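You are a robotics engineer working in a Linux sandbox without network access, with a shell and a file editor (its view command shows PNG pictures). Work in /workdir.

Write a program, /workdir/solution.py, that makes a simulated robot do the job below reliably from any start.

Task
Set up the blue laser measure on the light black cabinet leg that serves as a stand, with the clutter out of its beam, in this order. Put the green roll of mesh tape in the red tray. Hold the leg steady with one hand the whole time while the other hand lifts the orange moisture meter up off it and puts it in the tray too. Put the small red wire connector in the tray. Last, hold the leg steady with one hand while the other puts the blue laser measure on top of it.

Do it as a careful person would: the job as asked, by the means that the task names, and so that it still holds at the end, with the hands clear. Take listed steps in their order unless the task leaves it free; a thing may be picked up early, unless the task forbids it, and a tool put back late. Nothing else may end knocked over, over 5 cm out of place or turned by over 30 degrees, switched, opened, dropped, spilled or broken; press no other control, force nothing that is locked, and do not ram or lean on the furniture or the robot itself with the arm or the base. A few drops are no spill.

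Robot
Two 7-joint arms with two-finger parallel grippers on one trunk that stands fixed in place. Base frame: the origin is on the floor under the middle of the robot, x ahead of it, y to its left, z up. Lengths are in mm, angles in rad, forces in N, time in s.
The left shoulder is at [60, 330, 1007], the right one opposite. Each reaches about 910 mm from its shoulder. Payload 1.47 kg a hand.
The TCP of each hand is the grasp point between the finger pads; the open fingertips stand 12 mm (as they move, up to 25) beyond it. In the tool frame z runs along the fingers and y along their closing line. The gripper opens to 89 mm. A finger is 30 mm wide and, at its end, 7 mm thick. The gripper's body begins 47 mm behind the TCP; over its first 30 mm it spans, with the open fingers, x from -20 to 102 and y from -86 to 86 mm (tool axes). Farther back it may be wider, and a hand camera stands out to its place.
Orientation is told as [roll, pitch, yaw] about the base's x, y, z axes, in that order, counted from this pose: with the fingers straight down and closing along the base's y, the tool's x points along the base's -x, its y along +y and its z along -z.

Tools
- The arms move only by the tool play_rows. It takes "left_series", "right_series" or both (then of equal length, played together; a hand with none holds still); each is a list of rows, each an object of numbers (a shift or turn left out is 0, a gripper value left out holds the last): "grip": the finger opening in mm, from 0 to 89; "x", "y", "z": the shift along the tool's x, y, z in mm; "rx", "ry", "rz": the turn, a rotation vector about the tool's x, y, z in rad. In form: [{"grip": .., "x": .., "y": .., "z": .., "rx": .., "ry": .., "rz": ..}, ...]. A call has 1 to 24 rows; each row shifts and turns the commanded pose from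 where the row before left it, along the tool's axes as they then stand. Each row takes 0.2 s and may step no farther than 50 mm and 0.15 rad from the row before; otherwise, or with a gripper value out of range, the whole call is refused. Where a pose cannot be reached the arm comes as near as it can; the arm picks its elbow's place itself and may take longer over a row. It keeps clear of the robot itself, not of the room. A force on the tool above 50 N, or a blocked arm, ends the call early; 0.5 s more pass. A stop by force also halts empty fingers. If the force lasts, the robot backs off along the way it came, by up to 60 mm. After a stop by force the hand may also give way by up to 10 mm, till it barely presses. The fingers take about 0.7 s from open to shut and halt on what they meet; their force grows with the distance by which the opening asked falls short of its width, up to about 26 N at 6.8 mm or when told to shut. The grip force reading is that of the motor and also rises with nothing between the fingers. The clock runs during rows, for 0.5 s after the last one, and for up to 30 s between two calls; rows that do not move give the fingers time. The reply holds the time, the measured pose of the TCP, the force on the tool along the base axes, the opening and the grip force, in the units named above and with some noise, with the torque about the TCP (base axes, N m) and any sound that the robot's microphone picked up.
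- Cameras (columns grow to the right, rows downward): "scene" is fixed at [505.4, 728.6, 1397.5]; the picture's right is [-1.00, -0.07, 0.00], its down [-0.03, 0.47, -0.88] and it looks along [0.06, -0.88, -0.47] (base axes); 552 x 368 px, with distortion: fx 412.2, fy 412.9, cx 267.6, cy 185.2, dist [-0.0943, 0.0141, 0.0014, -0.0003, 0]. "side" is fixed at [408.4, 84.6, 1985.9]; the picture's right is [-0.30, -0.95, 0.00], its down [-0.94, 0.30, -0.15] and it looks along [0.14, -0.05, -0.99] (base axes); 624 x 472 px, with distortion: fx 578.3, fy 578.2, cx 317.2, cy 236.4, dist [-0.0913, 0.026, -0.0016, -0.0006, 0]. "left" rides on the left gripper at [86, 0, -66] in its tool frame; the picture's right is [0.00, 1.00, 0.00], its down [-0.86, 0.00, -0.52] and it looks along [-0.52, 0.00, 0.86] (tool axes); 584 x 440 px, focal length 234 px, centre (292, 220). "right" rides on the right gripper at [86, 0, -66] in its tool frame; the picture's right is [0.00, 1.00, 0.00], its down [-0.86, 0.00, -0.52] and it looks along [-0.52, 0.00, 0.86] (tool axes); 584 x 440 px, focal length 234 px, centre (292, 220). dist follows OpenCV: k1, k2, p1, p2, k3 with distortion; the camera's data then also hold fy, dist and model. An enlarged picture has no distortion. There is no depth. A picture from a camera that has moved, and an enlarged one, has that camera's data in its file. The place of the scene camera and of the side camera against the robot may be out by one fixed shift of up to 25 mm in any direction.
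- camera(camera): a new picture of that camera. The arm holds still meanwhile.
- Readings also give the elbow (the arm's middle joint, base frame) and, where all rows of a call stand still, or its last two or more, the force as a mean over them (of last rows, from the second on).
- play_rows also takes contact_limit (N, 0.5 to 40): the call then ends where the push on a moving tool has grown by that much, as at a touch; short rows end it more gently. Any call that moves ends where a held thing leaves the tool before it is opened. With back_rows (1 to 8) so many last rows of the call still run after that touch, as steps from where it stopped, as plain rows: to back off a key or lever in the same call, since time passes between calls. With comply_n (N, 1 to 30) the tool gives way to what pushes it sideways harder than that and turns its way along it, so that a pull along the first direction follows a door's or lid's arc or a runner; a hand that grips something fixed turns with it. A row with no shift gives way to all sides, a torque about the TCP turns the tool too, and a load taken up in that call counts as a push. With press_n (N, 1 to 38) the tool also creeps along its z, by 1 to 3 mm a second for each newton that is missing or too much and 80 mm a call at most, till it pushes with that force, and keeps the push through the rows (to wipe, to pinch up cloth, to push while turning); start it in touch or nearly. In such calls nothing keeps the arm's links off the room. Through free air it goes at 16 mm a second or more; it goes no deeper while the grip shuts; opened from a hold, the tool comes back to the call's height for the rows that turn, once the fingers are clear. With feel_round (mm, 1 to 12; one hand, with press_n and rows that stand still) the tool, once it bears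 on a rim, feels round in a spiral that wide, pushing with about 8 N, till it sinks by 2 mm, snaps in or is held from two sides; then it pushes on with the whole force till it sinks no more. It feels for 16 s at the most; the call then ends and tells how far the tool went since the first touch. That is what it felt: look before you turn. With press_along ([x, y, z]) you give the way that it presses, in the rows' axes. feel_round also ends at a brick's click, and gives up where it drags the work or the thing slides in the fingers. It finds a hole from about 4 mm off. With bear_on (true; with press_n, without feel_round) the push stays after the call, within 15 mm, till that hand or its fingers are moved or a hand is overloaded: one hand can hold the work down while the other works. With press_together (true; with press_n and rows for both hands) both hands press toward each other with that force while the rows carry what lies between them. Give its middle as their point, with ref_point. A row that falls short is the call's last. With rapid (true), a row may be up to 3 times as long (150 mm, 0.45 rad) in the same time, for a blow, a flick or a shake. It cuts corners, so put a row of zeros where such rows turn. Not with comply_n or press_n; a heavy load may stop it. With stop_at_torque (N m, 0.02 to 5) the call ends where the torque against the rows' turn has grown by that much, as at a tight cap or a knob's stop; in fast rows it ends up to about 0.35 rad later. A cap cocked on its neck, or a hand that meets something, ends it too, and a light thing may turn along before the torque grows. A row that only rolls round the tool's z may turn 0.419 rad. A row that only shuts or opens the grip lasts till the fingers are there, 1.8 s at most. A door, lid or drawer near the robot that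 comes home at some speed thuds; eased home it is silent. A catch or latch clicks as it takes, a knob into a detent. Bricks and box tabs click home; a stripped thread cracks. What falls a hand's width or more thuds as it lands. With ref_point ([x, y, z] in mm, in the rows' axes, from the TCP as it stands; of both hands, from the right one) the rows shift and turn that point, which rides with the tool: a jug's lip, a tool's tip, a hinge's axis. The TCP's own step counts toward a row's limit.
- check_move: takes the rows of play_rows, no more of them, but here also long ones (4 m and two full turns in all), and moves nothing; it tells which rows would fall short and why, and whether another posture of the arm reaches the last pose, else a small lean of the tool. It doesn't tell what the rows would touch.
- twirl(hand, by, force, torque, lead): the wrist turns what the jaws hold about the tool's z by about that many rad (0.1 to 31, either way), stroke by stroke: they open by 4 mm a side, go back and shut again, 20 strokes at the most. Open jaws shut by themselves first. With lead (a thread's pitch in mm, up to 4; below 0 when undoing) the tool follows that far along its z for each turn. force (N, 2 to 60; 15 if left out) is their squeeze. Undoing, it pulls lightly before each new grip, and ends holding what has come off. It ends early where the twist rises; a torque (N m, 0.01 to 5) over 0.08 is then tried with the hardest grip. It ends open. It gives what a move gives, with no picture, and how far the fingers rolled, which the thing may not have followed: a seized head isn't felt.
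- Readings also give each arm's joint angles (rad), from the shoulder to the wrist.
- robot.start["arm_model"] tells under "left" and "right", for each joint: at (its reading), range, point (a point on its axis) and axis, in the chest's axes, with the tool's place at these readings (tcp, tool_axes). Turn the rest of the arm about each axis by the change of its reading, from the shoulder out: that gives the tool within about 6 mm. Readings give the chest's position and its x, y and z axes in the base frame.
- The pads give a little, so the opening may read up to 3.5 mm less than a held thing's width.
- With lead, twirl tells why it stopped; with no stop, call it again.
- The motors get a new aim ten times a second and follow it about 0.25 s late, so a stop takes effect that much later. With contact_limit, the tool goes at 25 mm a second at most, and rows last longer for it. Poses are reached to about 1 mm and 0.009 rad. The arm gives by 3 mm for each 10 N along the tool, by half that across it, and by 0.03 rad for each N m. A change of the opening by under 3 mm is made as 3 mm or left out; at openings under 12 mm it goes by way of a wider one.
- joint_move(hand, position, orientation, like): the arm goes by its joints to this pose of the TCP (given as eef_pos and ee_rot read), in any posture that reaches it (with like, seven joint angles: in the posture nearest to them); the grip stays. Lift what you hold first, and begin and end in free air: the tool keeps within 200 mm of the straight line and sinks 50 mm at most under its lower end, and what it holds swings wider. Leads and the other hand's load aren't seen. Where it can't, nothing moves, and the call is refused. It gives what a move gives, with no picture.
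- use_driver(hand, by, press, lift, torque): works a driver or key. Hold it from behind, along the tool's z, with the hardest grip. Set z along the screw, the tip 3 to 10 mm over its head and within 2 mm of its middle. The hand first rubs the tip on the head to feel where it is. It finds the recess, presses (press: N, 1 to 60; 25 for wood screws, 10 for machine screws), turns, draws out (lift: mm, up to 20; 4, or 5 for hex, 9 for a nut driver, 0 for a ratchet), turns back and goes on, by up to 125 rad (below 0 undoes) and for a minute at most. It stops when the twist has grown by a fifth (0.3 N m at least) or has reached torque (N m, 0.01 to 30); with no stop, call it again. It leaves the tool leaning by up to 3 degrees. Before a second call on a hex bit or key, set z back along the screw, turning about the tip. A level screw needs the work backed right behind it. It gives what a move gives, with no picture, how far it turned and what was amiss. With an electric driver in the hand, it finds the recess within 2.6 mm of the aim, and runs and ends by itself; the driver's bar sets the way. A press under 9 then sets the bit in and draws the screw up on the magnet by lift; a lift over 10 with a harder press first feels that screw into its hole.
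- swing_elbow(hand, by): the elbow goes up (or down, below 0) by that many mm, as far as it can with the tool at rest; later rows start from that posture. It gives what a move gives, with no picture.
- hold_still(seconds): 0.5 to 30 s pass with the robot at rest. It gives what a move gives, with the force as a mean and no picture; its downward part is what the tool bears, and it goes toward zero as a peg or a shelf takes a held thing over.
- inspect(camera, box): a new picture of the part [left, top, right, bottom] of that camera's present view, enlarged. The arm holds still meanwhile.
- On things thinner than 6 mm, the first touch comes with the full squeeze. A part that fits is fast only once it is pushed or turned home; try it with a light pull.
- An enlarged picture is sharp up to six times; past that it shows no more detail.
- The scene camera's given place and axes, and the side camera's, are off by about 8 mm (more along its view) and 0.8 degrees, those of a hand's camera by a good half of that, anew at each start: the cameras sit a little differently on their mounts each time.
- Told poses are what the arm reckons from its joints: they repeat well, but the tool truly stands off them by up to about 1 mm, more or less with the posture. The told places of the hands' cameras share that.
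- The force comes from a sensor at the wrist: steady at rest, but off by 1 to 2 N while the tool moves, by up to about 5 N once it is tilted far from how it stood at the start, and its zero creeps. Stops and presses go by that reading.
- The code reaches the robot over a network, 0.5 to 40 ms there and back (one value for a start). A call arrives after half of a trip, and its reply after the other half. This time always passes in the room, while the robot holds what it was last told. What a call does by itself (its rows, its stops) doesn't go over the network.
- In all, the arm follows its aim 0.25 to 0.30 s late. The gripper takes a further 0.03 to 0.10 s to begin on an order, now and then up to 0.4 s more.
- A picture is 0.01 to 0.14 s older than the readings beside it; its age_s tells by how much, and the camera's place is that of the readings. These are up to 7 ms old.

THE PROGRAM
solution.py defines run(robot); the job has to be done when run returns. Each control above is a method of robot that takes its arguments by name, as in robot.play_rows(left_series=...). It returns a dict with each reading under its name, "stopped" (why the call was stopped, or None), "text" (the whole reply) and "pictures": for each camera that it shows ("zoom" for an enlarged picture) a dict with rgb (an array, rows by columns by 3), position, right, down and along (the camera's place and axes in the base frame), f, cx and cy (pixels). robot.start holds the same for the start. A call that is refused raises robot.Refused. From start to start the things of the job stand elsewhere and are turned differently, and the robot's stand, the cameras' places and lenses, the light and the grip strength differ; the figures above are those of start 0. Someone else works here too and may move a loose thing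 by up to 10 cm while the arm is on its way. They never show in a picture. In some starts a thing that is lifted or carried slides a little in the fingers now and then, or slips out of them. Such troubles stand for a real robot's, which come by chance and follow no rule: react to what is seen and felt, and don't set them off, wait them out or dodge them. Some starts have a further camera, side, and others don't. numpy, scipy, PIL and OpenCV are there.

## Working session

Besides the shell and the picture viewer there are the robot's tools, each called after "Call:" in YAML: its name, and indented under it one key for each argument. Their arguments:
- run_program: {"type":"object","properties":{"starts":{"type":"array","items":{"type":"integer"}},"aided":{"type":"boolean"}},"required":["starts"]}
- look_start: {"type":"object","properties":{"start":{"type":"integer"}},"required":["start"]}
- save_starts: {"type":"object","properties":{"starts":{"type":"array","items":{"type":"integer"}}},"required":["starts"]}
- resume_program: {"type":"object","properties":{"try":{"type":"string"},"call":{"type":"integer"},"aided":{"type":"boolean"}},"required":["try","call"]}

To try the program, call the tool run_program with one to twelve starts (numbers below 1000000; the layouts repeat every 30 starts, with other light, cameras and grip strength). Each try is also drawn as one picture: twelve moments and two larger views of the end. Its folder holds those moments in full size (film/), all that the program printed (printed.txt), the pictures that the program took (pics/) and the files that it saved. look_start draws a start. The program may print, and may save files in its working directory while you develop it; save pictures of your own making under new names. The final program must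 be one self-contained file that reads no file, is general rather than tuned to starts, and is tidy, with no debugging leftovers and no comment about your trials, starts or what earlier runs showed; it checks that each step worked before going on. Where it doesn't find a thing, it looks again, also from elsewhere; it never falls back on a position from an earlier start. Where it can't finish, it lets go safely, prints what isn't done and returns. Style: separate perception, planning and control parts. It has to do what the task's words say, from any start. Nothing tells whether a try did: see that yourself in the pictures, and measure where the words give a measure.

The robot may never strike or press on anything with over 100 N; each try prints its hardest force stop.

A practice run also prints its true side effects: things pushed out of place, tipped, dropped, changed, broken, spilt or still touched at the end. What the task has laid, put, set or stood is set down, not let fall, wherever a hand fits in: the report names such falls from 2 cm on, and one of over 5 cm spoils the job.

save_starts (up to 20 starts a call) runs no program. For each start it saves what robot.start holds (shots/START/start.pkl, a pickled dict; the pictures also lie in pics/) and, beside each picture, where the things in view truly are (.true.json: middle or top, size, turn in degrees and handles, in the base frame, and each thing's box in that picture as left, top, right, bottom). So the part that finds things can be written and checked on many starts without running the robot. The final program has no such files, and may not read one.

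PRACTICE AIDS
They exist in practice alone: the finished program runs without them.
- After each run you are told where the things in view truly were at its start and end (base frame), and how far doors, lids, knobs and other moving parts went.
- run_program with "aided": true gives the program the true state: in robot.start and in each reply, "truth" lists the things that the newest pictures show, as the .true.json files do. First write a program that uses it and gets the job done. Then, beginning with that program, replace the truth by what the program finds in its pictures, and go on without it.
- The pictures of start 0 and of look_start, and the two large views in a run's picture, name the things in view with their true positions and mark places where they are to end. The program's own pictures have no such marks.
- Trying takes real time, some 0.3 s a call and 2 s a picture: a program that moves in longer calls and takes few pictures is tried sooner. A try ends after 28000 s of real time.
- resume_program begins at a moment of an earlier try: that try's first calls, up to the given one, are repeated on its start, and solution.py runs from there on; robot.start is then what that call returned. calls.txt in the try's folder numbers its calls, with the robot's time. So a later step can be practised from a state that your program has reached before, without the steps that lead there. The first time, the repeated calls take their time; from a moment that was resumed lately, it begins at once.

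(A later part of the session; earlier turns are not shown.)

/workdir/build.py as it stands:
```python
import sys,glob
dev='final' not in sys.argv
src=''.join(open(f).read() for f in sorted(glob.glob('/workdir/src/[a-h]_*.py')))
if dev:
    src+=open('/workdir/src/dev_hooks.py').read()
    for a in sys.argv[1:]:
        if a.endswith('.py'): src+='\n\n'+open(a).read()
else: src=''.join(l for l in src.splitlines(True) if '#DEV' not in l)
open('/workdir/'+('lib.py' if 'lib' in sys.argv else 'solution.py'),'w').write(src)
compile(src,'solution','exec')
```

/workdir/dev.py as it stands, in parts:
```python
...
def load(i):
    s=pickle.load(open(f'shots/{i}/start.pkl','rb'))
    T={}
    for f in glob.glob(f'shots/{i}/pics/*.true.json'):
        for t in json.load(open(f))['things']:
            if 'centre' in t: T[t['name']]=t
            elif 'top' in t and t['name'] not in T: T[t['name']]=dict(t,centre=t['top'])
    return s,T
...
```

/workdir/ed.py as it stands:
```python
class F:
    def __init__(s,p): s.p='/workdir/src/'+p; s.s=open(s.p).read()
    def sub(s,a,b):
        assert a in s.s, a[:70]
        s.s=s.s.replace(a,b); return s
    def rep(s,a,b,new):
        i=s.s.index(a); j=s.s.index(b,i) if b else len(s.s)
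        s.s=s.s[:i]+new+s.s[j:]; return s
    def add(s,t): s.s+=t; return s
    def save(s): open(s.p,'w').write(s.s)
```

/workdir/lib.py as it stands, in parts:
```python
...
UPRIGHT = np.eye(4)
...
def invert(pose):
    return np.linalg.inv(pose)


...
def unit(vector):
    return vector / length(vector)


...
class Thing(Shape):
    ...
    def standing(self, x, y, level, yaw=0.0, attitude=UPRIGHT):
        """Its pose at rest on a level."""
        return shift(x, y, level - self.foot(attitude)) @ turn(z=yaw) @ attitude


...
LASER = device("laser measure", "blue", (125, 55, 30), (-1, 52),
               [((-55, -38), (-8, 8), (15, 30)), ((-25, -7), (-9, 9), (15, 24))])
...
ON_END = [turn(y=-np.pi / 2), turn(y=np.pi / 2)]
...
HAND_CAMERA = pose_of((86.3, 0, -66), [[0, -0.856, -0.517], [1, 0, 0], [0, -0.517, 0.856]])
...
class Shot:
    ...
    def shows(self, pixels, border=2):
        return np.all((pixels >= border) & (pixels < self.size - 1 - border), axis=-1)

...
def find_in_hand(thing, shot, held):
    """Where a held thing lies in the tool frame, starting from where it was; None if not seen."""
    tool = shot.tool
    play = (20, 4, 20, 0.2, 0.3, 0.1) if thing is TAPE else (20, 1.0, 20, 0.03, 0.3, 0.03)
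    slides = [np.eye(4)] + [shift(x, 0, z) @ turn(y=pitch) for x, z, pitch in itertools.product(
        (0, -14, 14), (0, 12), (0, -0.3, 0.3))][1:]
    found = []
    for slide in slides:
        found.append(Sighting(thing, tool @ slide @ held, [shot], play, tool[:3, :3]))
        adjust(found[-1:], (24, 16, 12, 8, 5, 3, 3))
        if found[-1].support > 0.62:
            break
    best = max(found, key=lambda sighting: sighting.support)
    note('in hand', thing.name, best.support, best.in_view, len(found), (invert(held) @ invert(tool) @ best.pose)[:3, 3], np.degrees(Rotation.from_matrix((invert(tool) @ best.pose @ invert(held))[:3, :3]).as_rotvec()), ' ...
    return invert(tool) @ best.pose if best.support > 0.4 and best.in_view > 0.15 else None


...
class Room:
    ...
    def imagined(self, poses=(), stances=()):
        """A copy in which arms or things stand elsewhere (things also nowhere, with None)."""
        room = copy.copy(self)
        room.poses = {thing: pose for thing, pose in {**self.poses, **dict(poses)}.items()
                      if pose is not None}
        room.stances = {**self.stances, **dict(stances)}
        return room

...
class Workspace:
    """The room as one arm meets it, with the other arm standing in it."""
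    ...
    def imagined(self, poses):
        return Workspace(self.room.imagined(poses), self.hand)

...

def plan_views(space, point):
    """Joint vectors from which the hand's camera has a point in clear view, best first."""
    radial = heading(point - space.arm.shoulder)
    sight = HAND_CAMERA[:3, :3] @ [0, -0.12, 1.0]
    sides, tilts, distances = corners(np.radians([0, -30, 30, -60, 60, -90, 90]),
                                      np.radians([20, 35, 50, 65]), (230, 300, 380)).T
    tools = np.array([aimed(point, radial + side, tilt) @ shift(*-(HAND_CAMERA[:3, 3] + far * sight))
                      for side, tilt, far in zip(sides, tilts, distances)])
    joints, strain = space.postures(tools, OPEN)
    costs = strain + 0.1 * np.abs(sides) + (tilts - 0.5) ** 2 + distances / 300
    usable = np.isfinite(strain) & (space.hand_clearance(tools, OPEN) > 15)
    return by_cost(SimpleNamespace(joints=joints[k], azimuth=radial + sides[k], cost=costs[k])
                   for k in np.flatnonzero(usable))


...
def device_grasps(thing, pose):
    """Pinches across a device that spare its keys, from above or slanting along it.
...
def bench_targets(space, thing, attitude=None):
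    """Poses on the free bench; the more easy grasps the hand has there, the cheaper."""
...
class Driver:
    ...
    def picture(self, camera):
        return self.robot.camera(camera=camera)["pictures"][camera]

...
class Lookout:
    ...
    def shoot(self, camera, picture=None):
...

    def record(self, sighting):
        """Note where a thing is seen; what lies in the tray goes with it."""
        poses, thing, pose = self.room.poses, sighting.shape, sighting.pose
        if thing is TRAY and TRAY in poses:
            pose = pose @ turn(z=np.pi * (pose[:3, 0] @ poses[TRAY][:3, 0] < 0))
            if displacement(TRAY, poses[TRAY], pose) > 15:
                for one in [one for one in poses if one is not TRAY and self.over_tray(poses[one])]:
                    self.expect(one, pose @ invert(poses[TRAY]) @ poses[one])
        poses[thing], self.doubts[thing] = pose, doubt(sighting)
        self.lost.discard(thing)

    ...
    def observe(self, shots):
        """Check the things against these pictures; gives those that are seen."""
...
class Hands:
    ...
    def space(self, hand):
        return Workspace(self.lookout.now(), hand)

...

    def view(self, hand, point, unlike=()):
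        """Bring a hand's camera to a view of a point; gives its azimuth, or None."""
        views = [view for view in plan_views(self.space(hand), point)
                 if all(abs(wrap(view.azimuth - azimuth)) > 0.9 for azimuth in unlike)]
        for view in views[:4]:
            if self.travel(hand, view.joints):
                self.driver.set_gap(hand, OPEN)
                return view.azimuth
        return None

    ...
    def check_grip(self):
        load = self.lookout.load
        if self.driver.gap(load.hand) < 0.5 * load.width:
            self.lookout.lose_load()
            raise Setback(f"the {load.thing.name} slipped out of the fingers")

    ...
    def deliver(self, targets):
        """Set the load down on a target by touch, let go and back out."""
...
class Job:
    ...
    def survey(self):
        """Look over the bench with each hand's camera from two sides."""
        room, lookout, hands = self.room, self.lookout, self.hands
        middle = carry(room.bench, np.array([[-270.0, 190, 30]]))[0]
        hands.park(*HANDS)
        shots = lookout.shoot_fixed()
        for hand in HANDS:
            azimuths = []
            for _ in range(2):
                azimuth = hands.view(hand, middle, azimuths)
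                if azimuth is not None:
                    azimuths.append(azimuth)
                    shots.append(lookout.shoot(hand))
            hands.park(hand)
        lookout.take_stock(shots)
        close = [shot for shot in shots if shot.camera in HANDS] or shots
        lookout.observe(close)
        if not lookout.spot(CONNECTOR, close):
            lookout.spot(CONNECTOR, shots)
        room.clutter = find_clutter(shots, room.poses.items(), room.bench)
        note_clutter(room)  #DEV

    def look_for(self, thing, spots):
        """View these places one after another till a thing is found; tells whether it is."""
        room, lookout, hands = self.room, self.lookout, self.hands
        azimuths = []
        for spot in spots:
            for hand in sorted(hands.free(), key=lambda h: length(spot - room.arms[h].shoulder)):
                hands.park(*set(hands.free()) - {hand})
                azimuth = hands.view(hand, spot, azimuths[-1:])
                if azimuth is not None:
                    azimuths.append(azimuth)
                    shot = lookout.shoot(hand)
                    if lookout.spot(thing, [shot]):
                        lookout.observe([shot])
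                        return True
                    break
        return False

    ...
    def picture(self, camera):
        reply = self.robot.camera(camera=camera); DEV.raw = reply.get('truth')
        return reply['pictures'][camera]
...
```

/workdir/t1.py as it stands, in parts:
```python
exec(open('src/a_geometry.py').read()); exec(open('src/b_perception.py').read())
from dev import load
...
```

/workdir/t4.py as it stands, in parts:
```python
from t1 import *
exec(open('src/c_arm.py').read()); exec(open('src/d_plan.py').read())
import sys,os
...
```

```bash
cd /workdir; cat > e1.py <<'EOF'
from ed import F
F('b_perception.py').sub('''    """Where a held thing lies in the tool frame, starting from where it was; None if not seen."""
    tool = shot.tool
''','''    """Where a held thing lies in the tool frame, starting from where it was.

    Gives None if it isn't seen, or only end-on, which doesn't tell how it is tilted.
    """
    tool = shot.tool
    if not thing.round and abs(unit((invert(held) @ HAND_CAMERA)[:3, 3])[0]) > 0.93:
        return None
''').save()
F('d_plan.py').sub('''def plan_views(space, point):
    """Joint vectors from which the hand's camera has a point in clear view, best first."""
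''','''def plan_views(space, point, slant):
    """Joint vectors from which the hand's camera has a point in clear view, best first.

    The camera looks straight down, or slanting by about the given angle.
    """
''').sub('''(tilts - 0.5) ** 2 + distances / 300''','''(tilts - 0.5 - slant) ** 2 + distances / 300''').save()
F('f_task.py').sub('''    def view(self, hand, point, unlike=()):''','''    def view(self, hand, point, unlike=(), slant=0.0):''').sub(
'plan_views(self.space(hand), point)','plan_views(self.space(hand), point, slant)').sub('''        load = self.lookout.load
        self.deliver(lambda room, thing, _: bench_targets(
            Workspace(room.imagined({thing: load.origin}), load.hand), thing))
''','''        load = self.lookout.load
        self.deliver(lambda room, thing, attitude: bench_targets(
            Workspace(room.imagined({thing: load.origin}), load.hand), thing, attitude))
''').sub('''                azimuth = hands.view(hand, spot, azimuths[-1:])
                if azimuth is not None:
                    azimuths.append(azimuth)
                    shot = lookout.shoot(hand)
                    if lookout.spot(thing, [shot]):
                        lookout.observe([shot])
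                        return True
                    break
''','''                azimuth = hands.view(hand, spot, azimuths[-1:], slant=1.0 * on_end)
                if azimuth is not None:
                    azimuths.append(azimuth)
                    if lookout.shows(thing, lookout.shoot(hand)):
                        return True
                    break
''').sub('''        room, lookout, hands = self.room, self.lookout, self.hands
        azimuths = []
        for spot in spots:
''','''        room, lookout, hands = self.room, self.lookout, self.hands
        on_end = thing is LASER and abs(room.poses.get(thing, UPRIGHT)[2, 0]) > 0.7
        azimuths = []
        for spot in spots:
''').sub('''    def record(self, sighting):''','''    def shows(self, thing, shot):
        """Look for a thing where it should be, and else all over a picture."""
        if thing in self.room.poses and thing not in self.lost:
            self.doubts[thing] = np.inf
            self.observe([shot])
            if np.isfinite(self.doubts[thing]):
                return True
        found = self.spot(thing, [shot])
        if found:
            self.observe([shot])
        return found

    def record(self, sighting):''').save()
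EOF
python e1.py; cat > q20.py <<'EOF'
import numpy as np
from lib import *
# how end-on does the camera see a device in each grasp?
for att,name in ((UPRIGHT,'upright'),(ON_END[0],'end')):
    pose=LASER.standing(500,0,890,0,att)
    vals={}
    for g in device_grasps(LASER,pose):
        v=abs(unit((invert(g.held)@HAND_CAMERA)[:3,3])[0])
        vals[(round(np.degrees(g.kind[1])),g.kind[2],g.kind[3])]=round(v,2)
    print(name,vals)
EOF
python build.py lib; python q20.py
```

```text
upright {(0, -22, 0): np.float64(0.79), (0, -22, 1): np.float64(0.82), (0, 0, 0): np.float64(0.72), (0, 0, 1): np.float64(0.75), (0, 14, 0): np.float64(0.65), (0, 14, 1): np.float64(0.69), (0, 28, 0): np.float64(0.57), (0, 28, 1): np.float64(0.6), (0, 40, 0): np.float64(0.48), (0, 40, 1): np.float64(0.52), (0, 50, 0): np.float64(0.4), (0, 50, 1): np.float64(0.43), (12, -22, 0): np.float64(0.66), (12, -22, 1): np.float64(0.69), (12, 0, 0): np.float64(0.55), (12, 0, 1): np.float64(0.59), (12, 14, 0): np.float64(0.47), (12, 14, 1): np.float64(0.5), (12, 28, 0): np.float64(0.37), (12, 28, 1): np.float64(0.39), (12, 40, 0): np.float64(0.27), (12, 40, 1): np.float64(0.29), (12, 50, 0): np.float64(0.18), (12, 50, 1): np.float64(0.2), (24, -22, 0): np.float64(0.51), (24, -22, 1): np.float64(0.54), (24, 0, 0): np.float64(0.38), (24, 0, 1): np.float64(0.41), (24, 14, 0): np.float64(0.28), (24, 14, 1): np.float64(0.31), (24, 28, 0): np.float64(0.17), (24, 28, 1): np.float64(0.19), (24, 40, 0): np.float64(0.06), (24, 40, 1): np.float64(0.09), (24, 50, 0): np.float64(0.02), (24, 50, 1): np.float64(0.01), (34, -22, 0): np.float64(0.39), (34, -22, 1): np.float64(0.42), (34, 0, 0): np.float64(0.24), (34, 0, 1): np.float64(0.26), (34, 14, 0): np.float64(0.13), (34, 14, 1): np.float64(0.15), (34, 28, 0): np.float64(0.02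), (34, 28, 1): np.float64(0.03), (34, 40, 0): np.float64(0.08), (34, 40, 1): np.float64(0.07), (34, 50, 0): np.float64(0.16), (34, 50, 1): np.float64(0.15), (43, -22, 0): np.float64(0.27), (43, -22, 1): np.float64(0.3), (43, 0, 0): np.float64(0.11), (43, 0, 1): np.float64(0.13), (43, 14, 0): np.float64(0.0), (43, 14, 1): np.float64(0.02), (43, 28, 0): np.float64(0.11), (43, 28, 1): np.float64(0.1), (43, 40, 0): np.float64(0.2), (43, 40, 1): np.float64(0.19), (43, 50, 0): np.float64(0.28), (43, 50, 1): np.float64(0.27), (52, -22, 0): np.float64(0.17), (52, -22, 1): np.float64(0.18), (52, 0, 0): np.float64(0.0), (52, 0, 1): np.float64(0.01), (52, 14, 0): np.float64(0.11), (52, 14, 1): np.float64(0.11), (52, 28, 0): np.float64(0.21), (52, 28, 1): np.float64(0.22), (52, 40, 0): np.float64(0.3), (52, 40, 1): np.float64(0.3), (52, 50, 0): np.float64(0.36), (52, 50, 1): np.float64(0.37), (60, -22, 0): np.float64(0.07), (60, -22, 1): np.float64(0.07), (60, 0, 0): np.float64(0.1), (60, 0, 1): np.float64(0.11), (60, 14, 0): np.float64(0.21), (60, 14, 1): np.float64(0.22), (60, 28, 0): np.float64(0.31), (60, 28, 1): np.float64(0.32), (60, 40, 0): np.float64(0.39), (60, 40, 1): np.float64(0.4), (60, 50, 0): np.float64(0.45), (60, 50, 1): np.float64(0.46)}
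end {(0, 0, 0): np.float64(0.84), (0, 0, 1): np.float64(0.82), (0, 14, 0): np.float64(0.88), (0, 14, 1): np.float64(0.86), (12, 0, 0): np.float64(0.91), (12, 0, 1): np.float64(0.9), (12, 14, 1): np.float64(0.93), (24, 0, 0): np.float64(0.96), (24, 0, 1): np.float64(0.95), (24, 14, 1): np.float64(0.98), (34, 0, 0): np.float64(0.98), (34, 0, 1): np.float64(0.98), (34, 14, 1): np.float64(0.99), (43, 0, 0): np.float64(1.0), (43, 0, 1): np.float64(1.0), (43, 14, 1): np.float64(1.0), (52, 0, 0): np.float64(1.0), (52, 0, 1): np.float64(1.0), (52, 14, 1): np.float64(1.0), (60, 0, 0): np.float64(1.0), (60, 0, 1): np.float64(1.0), (60, 14, 0): np.float64(0.99), (60, 14, 1): np.float64(0.99)}
```

```bash
cd /workdir; sed -i 's/\[0\]) > 0.93:/[0]) > 0.85:/' src/b_perception.py; cat mkresume.py; cat tr.sh; python mkresume.py 020_start22 68 3 fallen
```

```text
"""mkresume.py RUN SHOT STEP [fallen]: writes x_resume.py, which goes on from the state of that shot"""
import sys,pickle,base64,subprocess
run,n,step=sys.argv[1],int(sys.argv[2]),int(sys.argv[3])
d=pickle.load(open(f'runs/{run}/s{n:03d}.pkl','rb')); r=pickle.load(open(f'runs/{run}/robot.pkl','rb'))
blob=base64.b64encode(pickle.dumps((r,d['room'],d['mounts']))).decode()
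open('x_resume.py','w').write(f'''
def run(robot):
    import base64
    r, saved, mounts = pickle.loads(base64.b64decode({blob!r}))
    robot.start.update(r); robot.start['pictures'] = dict.fromkeys(mounts)
    start_trace(robot)
    job = Job(robot); room = job.room; T = {{t.name: t for t in TRUE}}
    room.bench = saved['bench']; room.poses.update({{T[k]: v for k, v in saved['poses'].items()}})
    room.clutter = None if saved['clutter'] is None else cKDTree(saved['clutter'])
    job.lookout.mounts.update(mounts); DEV.room = room
    thing = STEPS[{step}].thing
    if {'fallen' in sys.argv}:
        job.lookout.fallen.add(thing); job.lookout.lost.add(thing)
    job.driver.pause(0.5)
    if {'held' in sys.argv}:
        job.hands.hold = SimpleNamespace(hand=min(HANDS, key=job.driver.gap), opening=78); job.lookout.now(); job.hands.release_hold()
    for step in STEPS[{step}:]:
        job.accomplish(step)
    print([job.is_done(s) for s in STEPS])
''')
subprocess.run([sys.executable,'build.py','x_resume.py'])
# tr.sh RUN: the main lines of a trace
grep -v "  fit \|  > \| bench \|clutter" runs/$1/trace.txt | cut -c1-${2:-150}
```

Call:
resume_program:
  try: "020_start22"
  call: 189
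  aided: true

```text
start 22: the program ran to its end; ended at 491 s after 97 calls; force stops 0; side effects: none; picture: runs/025_start22/film.png
truly, at the start (base frame, mm): mesh tape middle [741.0, -259.0, 915.0], turned -58.0 degrees; punch list tray top [525.0, -2.0, 894.0], turned 36.0 degrees; cabinet leg middle [740.0, 108.0, 940.0], turned -135.0 degrees; moisture meter middle [735.0, 103.0, 1004.0], turned -135.0 degrees; wire connector middle [852.0, 161.0, 903.0], turned -164.0 degrees; laser measure middle [794.0, 323.0, 905.0], turned -48.0 degrees; punch list tray middle [525.0, -2.0, 920.0], turned 36.0 degrees
truly, at the end (base frame, mm): mesh tape middle [491.0, -34.0, 919.0], turned -26.0 degrees; cabinet leg middle [741.0, 109.0, 940.0], turned -139.0 degrees; moisture meter middle [586.0, 42.0, 908.0], turned 134.0 degrees; wire connector middle [497.0, -37.0, 907.0], turned 172.0 degrees; laser measure middle [740.0, 109.0, 1005.0], turned -11.0 degrees
truly, parts that move: laser measure power switch turns from 0 (shut) to 50 (open) degrees: 0 at the start, 0 to 0 on the way, -0 at the end; laser measure measure key slides from 0 (shut) to 4 (open) mm: -0 at the start, -0 to -0 on the way, -0 at the end; moisture meter power switch turns from 0 (shut) to 50 (open) degrees: -0 at the start, -0 to -0 on the way, -0 at the end
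[np.True_, True, True, np.True_]
```

```bash
cd /workdir; ls runs | tail -3; bash tr.sh 025_start22 130 | head -70; python mkresume.py 020_start13 69 3 fallen held
```

```text
023_start22
024_start13
025_start22
313.4|   1       spot measure l1 [743.7 185.4 915.2] -1 up 0 sup 0.91 view 0.90 moved 81.29 err [-0.3  0.4 -1.8]
316.4|   2       spot tray s2,s3 [525.   -1.8 920. ] 36 up 1 sup 0.43 view 1.00 moved 0.59 
316.4|   8 PLAN 1 l 3.2(g1.0 t61 x31 o28|d1.2 sh0 cl19) None
330.9|   9       spot measure l4 none
339.0|   9 gripped laser measure 29.90 30
340.1|   9 in hand laser measure 1.00 0.34 1 [0.2 0.7 0.2] [ 0.  -0.6 -0.3] s7 err [-0.6 -0.3 -1.7]
340.1|   9 delivery 0.63 short 0 cl 20.80 [701.3 227.8 952.5]
348.0|   9 in hand laser measure 1.00 0.34 1 [-0.9 -2.1 -0.1] [-0.4 -1.3  0.3] s8 err [-0.   0.6  1.1]
354.0|   9 set down True [ 0.  -0.5  1.3]
366.4|  10       spot tray s10,s11 none
366.4|  13 PLAN 2 l 3.6(g1.9 t24 x64 o28|d0.7 sh0 cl9) None
382.7|  13 gripped laser measure 54.80 55
383.8|  13 delivery 0.41 short 0 cl 8.99 [678.7 250.  905. ]
395.1|  13 set down True [ 0.4 -0.1  0.3]
406.2|  13       spot tray s18,s19 [525.   -1.9 920. ] 36 up 1 sup 0.43 view 1.00 moved 0.47 
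406.2|  15 PLAN 3 l 5.7(g0.9 t24 x34 o28|d1.8 sh0 cl7) hold 1.1 spare 6 slope 19
406.2|  49 PLAN 4 drag left [-21.2 -21.2] 7.18
440.0|  49       spot leg r20 none
440.0|  50       spot measure r20 [677.1 256.6 901.5] -81 up 1 sup 0.72 view 1.00 moved 6.05 err [-1.9  5.6 -3.5]
442.4|  50       spot leg r21 none
463.1|  50 gripped laser measure 55.10 55
464.2|  50 in hand laser measure 0.91 0.97 1 [-0.6  0.1 -0.4] [-0.1  0.6 -0.1] s27 err [0.3 0.6 0.3]
464.2|  50 delivery 2.30 short 0 cl 5.94 [ 739.5  109.1 1005. ]
470.7|  50 in hand laser measure 0.95 0.72 1 [-0.   0.1 -0.1] [0.2 0.4 0.2] s28 err [-1.4  0.7 -0.3]
474.6|  50 set down True [-0.2  0.3 -0.8]
479.4|  50       spot tray l29 none
487.3|  51       spot leg r30 none
```

Call:
resume_program:
  try: "020_start13"
  call: 189
  aided: true

```text
start 13: the program ran to its end; ended at 440 s after 95 calls; force stops 0; side effects: none; picture: runs/026_start13/film.png
truly, at the start (base frame, mm): mesh tape middle [643.0, -305.0, 915.0], turned -38.0 degrees; punch list tray top [425.0, -166.0, 894.0], turned -44.0 degrees; cabinet leg middle [619.0, 17.0, 940.0], turned -135.0 degrees; moisture meter middle [614.0, 12.0, 1004.0], turned -135.0 degrees; wire connector middle [508.0, 37.0, 903.0], turned 146.0 degrees; laser measure middle [746.0, 122.0, 905.0], turned 123.0 degrees; moisture meter power switch middle [655.0, 52.0, 1025.0], turned to -0.0 degrees (shut 0.0, open 50.0); punch list tray middle [425.0, -166.0, 920.0], turned -44.0 degrees
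truly, at the end (base frame, mm): mesh tape middle [395.0, -131.0, 919.0], turned -24.0 degrees; cabinet leg middle [619.0, 17.0, 940.0], turned -128.0 degrees; moisture meter middle [480.0, -220.0, 908.0], turned -142.0 degrees; wire connector middle [391.0, -133.0, 907.0], turned 157.0 degrees; laser measure middle [620.0, 18.0, 1005.0], turned -160.0 degrees; punch list tray middle [425.0, -166.0, 920.0], turned -44.0 degrees
truly, parts that move: moisture meter power switch turns from 0 (shut) to 50 (open) degrees: -0 at the start, -0 to -0 on the way, -0 at the end; laser measure power switch turns from 0 (shut) to 50 (open) degrees: 0.1 at the start, 0 to 0.1 on the way, -0 at the end; laser measure measure key slides from 0 (shut) to 4 (open) mm: -0 at the start, -0 to -0 on the way, -0 at the end
[np.True_, True, True, np.True_]
```

```bash
cd /workdir; rm -rf src_bak; cp -r src src_bak; python build.py; grep -c truth solution.py; grep -n "truth" solution.py | cut -c1-140
```

```text
9
786:    note('in hand', thing.name, best.support, best.in_view, len(found), (invert(held) @ invert(tool) @ best.pose)[:3, 3], np.degrees(Rot
2702:DEV = SimpleNamespace(n=0, shots=0, file=None, truth={}, t0=time.time(), clock=0, robot=None)
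2711:        reply = self.robot.camera(camera=camera); DEV.raw = reply.get('truth')
2713:    Driver.picture = picture; DEV.raw = robot.start.get('truth')
2731:    shot.truth = {k: true_pose(k) for k in TRUE}
2732:    pickle.dump(dict(camera=shot.camera, picture=picture, mounts=dict(job.mounts), gap=shot.gap, bodies=shot.bodies, things={k.name: v 
2733:def off_truth(shot, thing, pose):
2734:    t = shot.truth[thing]
2738:    note('     ', what, thing.name.split()[-1], ','.join(s.camera[0] + str(s.number) for s in shots), *(('none',) if found is None else
```

Call:
run_program:
  starts: [15,17,19,21,24,26,27,30,31,44,48,50]
  aided: true

```text
start 15: the program ran to its end; ended at 247 s after 153 calls; force stops 0; side effects: none; picture: runs/027_start15/film.png
truly, at the start (base frame, mm): mesh tape middle [695.0, -315.0, 915.0], turned 177.0 degrees; punch list tray top [502.0, -107.0, 894.0], turned -42.0 degrees; cabinet leg middle [657.0, 50.0, 940.0], turned -135.0 degrees; moisture meter middle [652.0, 45.0, 1004.0], turned -135.0 degrees; wire connector middle [753.0, 91.0, 903.0], turned -141.0 degrees; laser measure middle [821.0, 217.0, 905.0], turned 128.0 degrees; moisture meter power switch middle [692.0, 86.0, 1025.0], turned to -0.0 degrees (shut 0.0, open 50.0); punch list tray middle [502.0, -107.0, 920.0], turned -42.0 degrees
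truly, at the end (base frame, mm): mesh tape middle [466.0, -81.0, 919.0], turned -167.0 degrees; punch list tray top [502.0, -107.0, 894.0], turned -42.0 degrees; cabinet leg middle [657.0, 50.0, 940.0], turned -135.0 degrees; moisture meter middle [561.0, -163.0, 908.0], turned -140.0 degrees; wire connector middle [460.0, -68.0, 907.0], turned 157.0 degrees; laser measure middle [656.0, 50.0, 1005.0], turned 80.0 degrees
truly, parts that move: moisture meter power switch turns from 0 (shut) to 50 (open) degrees: -0 at the start, -0 to -0 on the way, -0 at the end; laser measure measure key slides from 0 (shut) to 4 (open) mm: -0 at the start, -0 to -0 on the way, -0 at the end; laser measure power switch turns from 0 (shut) to 50 (open) degrees: 0 at the start, 0 to 0 on the way, -0 at the end
All four steps are done.

start 17: the program ran to its end; ended at 295 s after 179 calls; force stops 0; side effects: none; picture: runs/027_start17/film.png
truly, at the start (base frame, mm): mesh tape middle [727.0, -397.0, 915.0], turned 115.0 degrees; punch list tray top [432.0, -149.0, 894.0], turned -45.0 degrees; cabinet leg middle [609.0, 28.0, 940.0], turned -135.0 degrees; moisture meter middle [604.0, 22.0, 1004.0], turned -135.0 degrees; wire connector middle [491.0, -18.0, 903.0], turned 118.0 degrees; laser measure middle [803.0, 89.0, 905.0], turned 157.0 degrees; moisture meter power switch middle [644.0, 63.0, 1025.0], turned to -0.0 degrees (shut 0.0, open 50.0); punch list tray middle [432.0, -149.0, 920.0], turned -45.0 degrees
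truly, at the end (base frame, mm): mesh tape middle [461.0, -183.0, 919.0], turned 128.0 degrees; punch list tray top [432.0, -149.0, 894.0], turned -45.0 degrees; cabinet leg middle [608.0, 27.0, 940.0], turned -129.0 degrees; moisture meter middle [380.0, -99.0, 908.0], turned -135.0 degrees; wire connector middle [464.0, -183.0, 907.0], turned 98.0 degrees; laser measure middle [608.0, 28.0, 1005.0], turned -160.0 degrees
truly, parts that move: moisture meter power switch turns from 0 (shut) to 50 (open) degrees: -0 at the start, -0 to -0 on the way, -0 at the end; laser measure measure key slides from 0 (shut) to 4 (open) mm: -0 at the start, -0 to -0 on the way, -0 at the end; laser measure power switch turns from 0 (shut) to 50 (open) degrees: 0 at the start, 0 to 0 on the way, -0 at the end
Trying again to put the moisture meter in the red tray: the cabinet leg is not where it was
All four steps are done.

start 19: the program ran to its end; ended at 425 s after 309 calls; force stops 0; side effects: none; picture: runs/027_start19/film.png
truly, at the start (base frame, mm): mesh tape middle [648.0, -368.0, 915.0], turned 110.0 degrees; punch list tray top [506.0, -146.0, 894.0], turned -47.0 degrees; cabinet leg middle [621.0, 86.0, 940.0], turned -135.0 degrees; moisture meter middle [616.0, 81.0, 1004.0], turned -135.0 degrees; wire connector middle [711.0, 60.0, 903.0], turned -158.0 degrees; laser measure middle [820.0, 376.0, 905.0], turned 161.0 degrees; moisture meter power switch middle [656.0, 122.0, 1025.0], turned to -0.0 degrees (shut 0.0, open 50.0); punch list tray middle [506.0, -146.0, 920.0], turned -47.0 degrees
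truly, at the end (base frame, mm): mesh tape middle [532.0, -182.0, 919.0], turned 103.0 degrees; punch list tray top [506.0, -146.0, 894.0], turned -47.0 degrees; cabinet leg middle [621.0, 86.0, 940.0], turned -138.0 degrees; moisture meter middle [451.0, -88.0, 908.0], turned -130.0 degrees; wire connector middle [536.0, -189.0, 907.0], turned 176.0 degrees; laser measure middle [815.0, 375.0, 905.0], turned 163.0 degrees
truly, parts that move: moisture meter power switch turns from 0 (shut) to 50 (open) degrees: -0 at the start, -0 to -0 on the way, -0 at the end; laser measure measure key slides from 0 (shut) to 4 (open) mm: -0 at the start, -0 to -0 on the way, -0 at the end; laser measure power switch turns from 0 (shut) to 50 (open) degrees: 0 at the start, 0 to 0.1 on the way, 0.1 at the end
Trying again to put the mesh tape in the red tray: the mesh tape is not where it was
Trying again to put the laser measure on the cabinet leg: the laser measure is not where it was
Trying again to put the laser measure on the cabinet leg: the laser measure slipped out of the fingers
Trying again to put the laser measure on the cabinet leg: the laser measure is not where it was
Trying again to put the laser measure on the cabinet leg: the laser measure is not where it was
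Trying again to put the laser measure on the cabinet leg: the laser measure is not where it was
Trying again to put the laser measure on the cabinet leg: the laser measure is not where it was
Trying again to put the laser measure on the cabinet leg: the laser measure is not where it was
Trying again to put the laser measure on the cabinet leg: the laser measure is not where it was
Trying again to put the laser measure on the cabinet leg: the laser measure is not where it was
Trying again to put the laser measure on the cabinet leg: the laser measure is not where it was
Trying again to put the laser measure on the cabinet leg: the laser measure is not where it was
Trying again to put the laser measure on the cabinet leg: the laser measure is not where it was
Trying again to put the laser measure on the cabinet leg: the laser measure is not where it was
Trying again to put the laser measure on the cabinet leg: the laser measure is not where it was
Trying again to put the laser measure on the cabinet leg: the laser measure is not where it was
Trying again to put the laser measure on the cabinet leg: the laser measure is not where it was
Stopping: it went wrong too often
Not done: put the laser measure on the cabinet leg

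start 21: the program ran to its end; ended at 1121 s after 510 calls; force stops 0; side effects: none; picture: runs/027_start21/film.png
truly, at the start (base frame, mm): mesh tape middle [621.0, -366.0, 915.0], turned 113.0 degrees; punch list tray top [428.0, -145.0, 894.0], turned -45.0 degrees; cabinet leg middle [605.0, 32.0, 940.0], turned -135.0 degrees; moisture meter middle [599.0, 27.0, 1004.0], turned -135.0 degrees; wire connector middle [544.0, -59.0, 903.0], turned 47.0 degrees; laser measure middle [625.0, 140.0, 905.0], turned 137.0 degrees; moisture meter power switch middle [640.0, 67.0, 1025.0], turned to -0.0 degrees (shut 0.0, open 50.0); punch list tray middle [428.0, -145.0, 920.0], turned -45.0 degrees; laser measure measure key middle [637.0, 129.0, 924.0], slid to -0.0 (shut 0.0, open 4.0); laser measure power switch middle [661.0, 107.0, 927.0], turned to 0.0 degrees (shut 0.0, open 50.0)
truly, at the end (base frame, mm): mesh tape middle [401.0, -111.0, 919.0], turned 103.0 degrees; punch list tray top [428.0, -145.0, 894.0], turned -45.0 degrees; cabinet leg middle [605.0, 32.0, 940.0], turned -134.0 degrees; moisture meter middle [478.0, -198.0, 908.0], turned -135.0 degrees; wire connector middle [386.0, -104.0, 907.0], turned -137.0 degrees; laser measure middle [605.0, 33.0, 1005.0], turned -150.0 degrees
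truly, parts that move: moisture meter power switch turns from 0 (shut) to 50 (open) degrees: -0 at the start, -0 to -0 on the way, -0 at the end; laser measure measure key slides from 0 (shut) to 4 (open) mm: -0 at the start, -0 to -0 on the way, -0 at the end; laser measure power switch turns from 0 (shut) to 50 (open) degrees: 0 at the start, 0 to 0 on the way, -0 at the end
All four steps are done.

start 24: the program ran to its end; ended at 314 s after 173 calls; force stops 0; side effects: none; picture: runs/027_start24/film.png
truly, at the start (base frame, mm): mesh tape middle [722.0, -398.0, 915.0], turned 161.0 degrees; punch list tray top [438.0, -154.0, 894.0], turned 144.0 degrees; cabinet leg middle [675.0, -39.0, 940.0], turned -135.0 degrees; moisture meter middle [670.0, -44.0, 1004.0], turned -135.0 degrees; wire connector middle [742.0, 3.0, 903.0], turned -53.0 degrees; laser measure middle [904.0, 92.0, 905.0], turned 52.0 degrees; punch list tray middle [438.0, -154.0, 920.0], turned 144.0 degrees
truly, at the end (base frame, mm): mesh tape middle [398.0, -132.0, 919.0], turned 147.0 degrees; punch list tray top [438.0, -154.0, 894.0], turned 144.0 degrees; cabinet leg middle [676.0, -39.0, 940.0], turned -136.0 degrees; moisture meter middle [499.0, -199.0, 908.0], turned -133.0 degrees; wire connector middle [386.0, -132.0, 907.0], turned -53.0 degrees; laser measure middle [676.0, -38.0, 1005.0], turned 10.0 degrees
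truly, parts that move: moisture meter power switch turns from 0 (shut) to 50 (open) degrees: -0 at the start, -0 to -0 on the way, -0 at the end; laser measure power switch turns from 0 (shut) to 50 (open) degrees: 0 at the start, 0 to 0 on the way, -0 at the end; laser measure measure key slides from 0 (shut) to 4 (open) mm: -0 at the start, -0 to -0 on the way, -0 at the end
All four steps are done.

start 26: the program ran to its end; ended at 1132 s after 477 calls; force stops 0; side effects: none; picture: runs/027_start26/film.png
truly, at the start (base frame, mm): mesh tape middle [720.0, -263.0, 915.0], turned -40.0 degrees; punch list tray top [508.0, -74.0, 894.0], turned 140.0 degrees; cabinet leg middle [741.0, 37.0, 940.0], turned -135.0 degrees; moisture meter middle [736.0, 32.0, 1004.0], turned -135.0 degrees; wire connector middle [814.0, 97.0, 903.0], turned 75.0 degrees; laser measure middle [921.0, 194.0, 905.0], turned -31.0 degrees; punch list tray middle [508.0, -74.0, 920.0], turned 140.0 degrees
truly, at the end (base frame, mm): mesh tape middle [474.0, -44.0, 919.0], turned 69.0 degrees; punch list tray top [508.0, -74.0, 894.0], turned 140.0 degrees; cabinet leg middle [741.0, 37.0, 940.0], turned -136.0 degrees; moisture meter middle [558.0, -123.0, 908.0], turned -130.0 degrees; wire connector middle [672.0, 123.0, 903.0], turned 120.0 degrees; laser measure middle [921.0, 194.0, 905.0], turned -31.0 degrees
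truly, parts that move: moisture meter power switch turns from 0 (shut) to 50 (open) degrees: -0 at the start, -0 to -0 on the way, -0 at the end; laser measure power switch turns from 0 (shut) to 50 (open) degrees: 0 at the start, 0 to 0 on the way, 0 at the end; laser measure measure key slides from 0 (shut) to 4 (open) mm: -0 at the start, -0 to -0 on the way, -0 at the end
Trying again to put the mesh tape in the red tray: the mesh tape is not where it was
Stopping: it went wrong too often
Not done: put the wire connector in the red tray
Not done: put the laser measure on the cabinet leg

start 27: the program ran to its end; ended at 290 s after 163 calls; force stops 0; side effects: none; picture: runs/027_start27/film.png
truly, at the start (base frame, mm): mesh tape middle [704.0, -370.0, 915.0], turned -160.0 degrees; punch list tray top [458.0, -130.0, 894.0], turned 50.0 degrees; cabinet leg middle [677.0, 30.0, 940.0], turned -135.0 degrees; moisture meter middle [672.0, 25.0, 1004.0], turned -135.0 degrees; wire connector middle [636.0, 127.0, 903.0], turned -155.0 degrees; laser measure middle [817.0, 375.0, 905.0], turned -115.0 degrees; moisture meter power switch middle [713.0, 65.0, 1025.0], turned to -0.0 degrees (shut 0.0, open 50.0); punch list tray middle [458.0, -130.0, 920.0], turned 50.0 degrees
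truly, at the end (base frame, mm): mesh tape middle [433.0, -168.0, 919.0], turned -170.0 degrees; punch list tray top [458.0, -130.0, 894.0], turned 50.0 degrees; cabinet leg middle [677.0, 30.0, 940.0], turned -136.0 degrees; moisture meter middle [506.0, -70.0, 908.0], turned 149.0 degrees; wire connector middle [435.0, -163.0, 907.0], turned -52.0 degrees; laser measure middle [677.0, 31.0, 1005.0], turned -170.0 degrees
truly, parts that move: moisture meter power switch turns from 0 (shut) to 50 (open) degrees: -0 at the start, -0 to -0 on the way, -0 at the end; laser measure measure key slides from 0 (shut) to 4 (open) mm: -0 at the start, -0 to -0 on the way, -0 at the end; laser measure power switch turns from 0 (shut) to 50 (open) degrees: 0 at the start, 0 to 0 on the way, -0 at the end
All four steps are done.

start 30: the program ran to its end; ended at 455 s after 220 calls; force stops 0; side effects: none; picture: runs/027_start30/film.png
truly, at the start (base frame, mm): mesh tape middle [691.0, -322.0, 915.0], turned -83.0 degrees; punch list tray top [529.0, -105.0, 894.0], turned -45.0 degrees; cabinet leg middle [706.0, 72.0, 940.0], turned -135.0 degrees; moisture meter middle [700.0, 67.0, 1004.0], turned -135.0 degrees; wire connector middle [601.0, 47.0, 903.0], turned 110.0 degrees; laser measure middle [735.0, 214.0, 905.0], turned -9.0 degrees; punch list tray middle [529.0, -105.0, 920.0], turned -45.0 degrees
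truly, at the end (base frame, mm): mesh tape middle [556.0, -139.0, 919.0], turned -84.0 degrees; cabinet leg middle [706.0, 73.0, 940.0], turned -135.0 degrees; moisture meter middle [470.0, -49.0, 908.0], turned -127.0 degrees; wire connector middle [562.0, -138.0, 907.0], turned 84.0 degrees; laser measure middle [707.0, 73.0, 1005.0], turned 0.0 degrees
truly, parts that move: moisture meter power switch turns from 0 (shut) to 50 (open) degrees: -0 at the start, -0 to -0 on the way, -0 at the end; laser measure power switch turns from 0 (shut) to 50 (open) degrees: 0 at the start, 0 to 0 on the way, -0 at the end; laser measure measure key slides from 0 (shut) to 4 (open) mm: -0 at the start, -0 to -0 on the way, -0 at the end
Trying again to put the laser measure on the cabinet leg: the laser measure is not where it was
All four steps are done.

start 31: the program ran to its end; ended at 325 s after 184 calls; force stops 0; side effects: none; picture: runs/027_start31/film.png
truly, at the start (base frame, mm): mesh tape middle [634.0, -329.0, 915.0], turned -119.0 degrees; punch list tray top [436.0, -82.0, 894.0], turned -45.0 degrees; cabinet leg middle [612.0, 95.0, 940.0], turned -135.0 degrees; moisture meter middle [607.0, 90.0, 1004.0], turned -135.0 degrees; wire connector middle [593.0, 20.0, 903.0], turned 94.0 degrees; laser measure middle [918.0, 336.0, 905.0], turned 121.0 degrees; moisture meter power switch middle [648.0, 130.0, 1025.0], turned to -0.0 degrees (shut 0.0, open 50.0); punch list tray middle [436.0, -82.0, 920.0], turned -45.0 degrees
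truly, at the end (base frame, mm): mesh tape middle [400.0, -53.0, 919.0], turned -103.0 degrees; punch list tray top [436.0, -82.0, 894.0], turned -45.0 degrees; cabinet leg middle [612.0, 95.0, 940.0], turned -132.0 degrees; moisture meter middle [490.0, -138.0, 908.0], turned -143.0 degrees; wire connector middle [499.0, -64.0, 907.0], turned 178.0 degrees; laser measure middle [612.0, 95.0, 1005.0], turned -159.0 degrees
truly, parts that move: moisture meter power switch turns from 0 (shut) to 50 (open) degrees: -0 at the start, -0 to -0 on the way, -0 at the end; laser measure measure key slides from 0 (shut) to 4 (open) mm: -0 at the start, -0 to -0 on the way, -0 at the end; laser measure power switch turns from 0 (shut) to 50 (open) degrees: 0 at the start, 0 to 0 on the way, -0 at the end
Trying again to put the mesh tape in the red tray: the mesh tape is not where it was
All four steps are done.

start 44: the program ran to its end; ended at 105 s after 57 calls; force stops 0; side effects: none; picture: runs/027_start44/film.png
truly, at the start (base frame, mm): mesh tape middle [724.0, -411.0, 916.0], turned 48.0 degrees; punch list tray top [489.0, -160.0, 894.0], turned 45.0 degrees; cabinet leg middle [663.0, 45.0, 940.0], turned -135.0 degrees; moisture meter middle [657.0, 39.0, 1004.0], turned -135.0 degrees; wire connector middle [623.0, -57.0, 903.0], turned 176.0 degrees; laser measure middle [692.0, 204.0, 905.0], turned -48.0 degrees; moisture meter power switch middle [698.0, 80.0, 1025.0], turned to -0.0 degrees (shut 0.0, open 50.0); laser measure power switch middle [659.0, 240.0, 927.0], turned to 0.0 degrees (shut 0.0, open 50.0); laser measure measure key middle [681.0, 216.0, 924.0], slid to -0.0 (shut 0.0, open 4.0); punch list tray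 middle [489.0, -160.0, 920.0], turned 45.0 degrees
truly, at the end (base frame, mm): mesh tape middle [723.0, -411.0, 916.0], turned 48.0 degrees; punch list tray top [489.0, -160.0, 894.0], turned 45.0 degrees; cabinet leg middle [663.0, 45.0, 940.0], turned -135.0 degrees; moisture meter middle [657.0, 39.0, 1004.0], turned -135.0 degrees; wire connector middle [623.0, -57.0, 903.0], turned 176.0 degrees; laser measure middle [692.0, 204.0, 905.0], turned -48.0 degrees
truly, parts that move: moisture meter power switch turns from 0 (shut) to 50 (open) degrees: -0 at the start, -0 to -0 on the way, -0 at the end; laser measure power switch turns from 0 (shut) to 50 (open) degrees: 0 at the start, 0 to 0 on the way, 0 at the end; laser measure measure key slides from 0 (shut) to 4 (open) mm: -0 at the start, -0 to -0 on the way, -0 at the end
Trying again to put the mesh tape in the red tray: the right hand was stopped: stopped in row 3 (right hand): the force on the tool changed by as much as was asked; the commanded pose now lies on the row's line, as far along as the tool got
Trying again to put the mesh tape in the red tray: there is no way to set the mesh tape down
Trying again to put the mesh tape in the red tray: there is no way to set the mesh tape down
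Trying again to put the mesh tape in the red tray: there is no way to set the mesh tape down
Trying again to put the mesh tape in the red tray: there is no way to set the mesh tape down
Trying again to put the mesh tape in the red tray: there is no way to set the mesh tape down
Trying again to put the mesh tape in the red tray: there is no way to set the mesh tape down
Trying again to put the mesh tape in the red tray: there is no way to set the mesh tape down
Trying again to put the mesh tape in the red tray: there is no way to set the mesh tape down
Trying again to put the mesh tape in the red tray: there is no way to set the mesh tape down
Trying again to put the mesh tape in the red tray: there is no way to set the mesh tape down
Trying again to put the mesh tape in the red tray: there is no way to set the mesh tape down
Trying again to put the mesh tape in the red tray: there is no way to set the mesh tape down
Trying again to put the mesh tape in the red tray: there is no way to set the mesh tape down
Trying again to put the mesh tape in the red tray: there is no way to set the mesh tape down
Trying again to put the mesh tape in the red tray: there is no way to set the mesh tape down
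Stopping: it went wrong too often
Not done: put the mesh tape in the red tray
Not done: put the moisture meter in the red tray
Not done: put the wire connector in the red tray
Not done: put the laser measure on the cabinet leg

start 48: the program ran to its end; ended at 422 s after 212 calls; force stops 0; side effects: none; picture: runs/027_start48/film.png
truly, at the start (base frame, mm): mesh tape middle [720.0, 255.0, 915.0], turned 60.0 degrees; punch list tray top [421.0, 250.0, 894.0], turned 0.0 degrees; cabinet leg middle [424.0, 500.0, 940.0], turned -90.0 degrees; moisture meter middle [424.0, 493.0, 1004.0], turned -90.0 degrees; wire connector middle [444.0, 369.0, 903.0], turned 165.0 degrees; laser measure middle [582.0, 699.0, 905.0], turned 65.0 degrees; moisture meter power switch middle [424.0, 550.0, 1025.0], turned to -0.0 degrees (shut 0.0, open 50.0); punch list tray middle [421.0, 250.0, 920.0], turned 0.0 degrees
truly, at the end (base frame, mm): mesh tape middle [465.0, 249.0, 919.0], turned 33.0 degrees; punch list tray top [421.0, 250.0, 894.0], turned 0.0 degrees; cabinet leg middle [423.0, 499.0, 940.0], turned -93.0 degrees; moisture meter middle [344.0, 249.0, 908.0], turned -82.0 degrees; wire connector middle [476.0, 243.0, 907.0], turned -140.0 degrees; laser measure middle [424.0, 500.0, 1005.0], turned 60.0 degrees; laser measure power switch middle [400.0, 458.0, 1027.0], turned to -0.0 degrees (shut 0.0, open 50.0); laser measure measure key middle [416.0, 485.0, 1024.0], slid to -0.0 (shut 0.0, open 4.0); moisture meter power switch middle [336.0, 306.0, 929.0], turned to -0.0 degrees (shut 0.0, open 50.0); punch list tray middle [421.0, 250.0, 920.0], turned 0.0 degrees
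truly, parts that move: moisture meter power switch turns from 0 (shut) to 50 (open) degrees: -0 at the start, -0 to -0 on the way, -0 at the end; laser measure power switch turns from 0 (shut) to 50 (open) degrees: 0 at the start, 0 to 0 on the way, -0 at the end; laser measure measure key slides from 0 (shut) to 4 (open) mm: -0 at the start, -0 to -0 on the way, -0 at the end
All four steps are done.

start 50: the program ran to its end; ended at 323 s after 177 calls; force stops 0; side effects: none; picture: runs/027_start50/film.png
truly, at the start (base frame, mm): mesh tape middle [666.0, -484.0, 915.0], turned -179.0 degrees; punch list tray top [461.0, -236.0, 894.0], turned 124.0 degrees; cabinet leg middle [613.0, -47.0, 940.0], turned -135.0 degrees; moisture meter middle [608.0, -53.0, 1004.0], turned -135.0 degrees; wire connector middle [656.0, -167.0, 903.0], turned -37.0 degrees; laser measure middle [924.0, 193.0, 905.0], turned 77.0 degrees; moisture meter power switch middle [649.0, -12.0, 1025.0], turned to -0.0 degrees (shut 0.0, open 50.0); punch list tray middle [461.0, -236.0, 920.0], turned 124.0 degrees
truly, at the end (base frame, mm): mesh tape middle [430.0, -202.0, 919.0], turned -117.0 degrees; punch list tray top [461.0, -236.0, 894.0], turned 124.0 degrees; cabinet leg middle [613.0, -47.0, 940.0], turned -135.0 degrees; moisture meter middle [499.0, -297.0, 908.0], turned -146.0 degrees; wire connector middle [432.0, -188.0, 907.0], turned -133.0 degrees; laser measure middle [614.0, -48.0, 1005.0], turned 50.0 degrees; punch list tray middle [461.0, -236.0, 920.0], turned 124.0 degrees; moisture meter power switch middle [547.0, -265.0, 929.0], turned to -0.0 degrees (shut 0.0, open 50.0)
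truly, parts that move: moisture meter power switch turns from 0 (shut) to 50 (open) degrees: -0 at the start, -0 to -0 on the way, -0 at the end; laser measure power switch turns from 0 (shut) to 50 (open) degrees: 0 at the start, 0 to 0 on the way, -0 at the end; laser measure measure key slides from 0 (shut) to 4 (open) mm: -0 at the start, -0 to -0 on the way, -0 at the end
All four steps are done.
```

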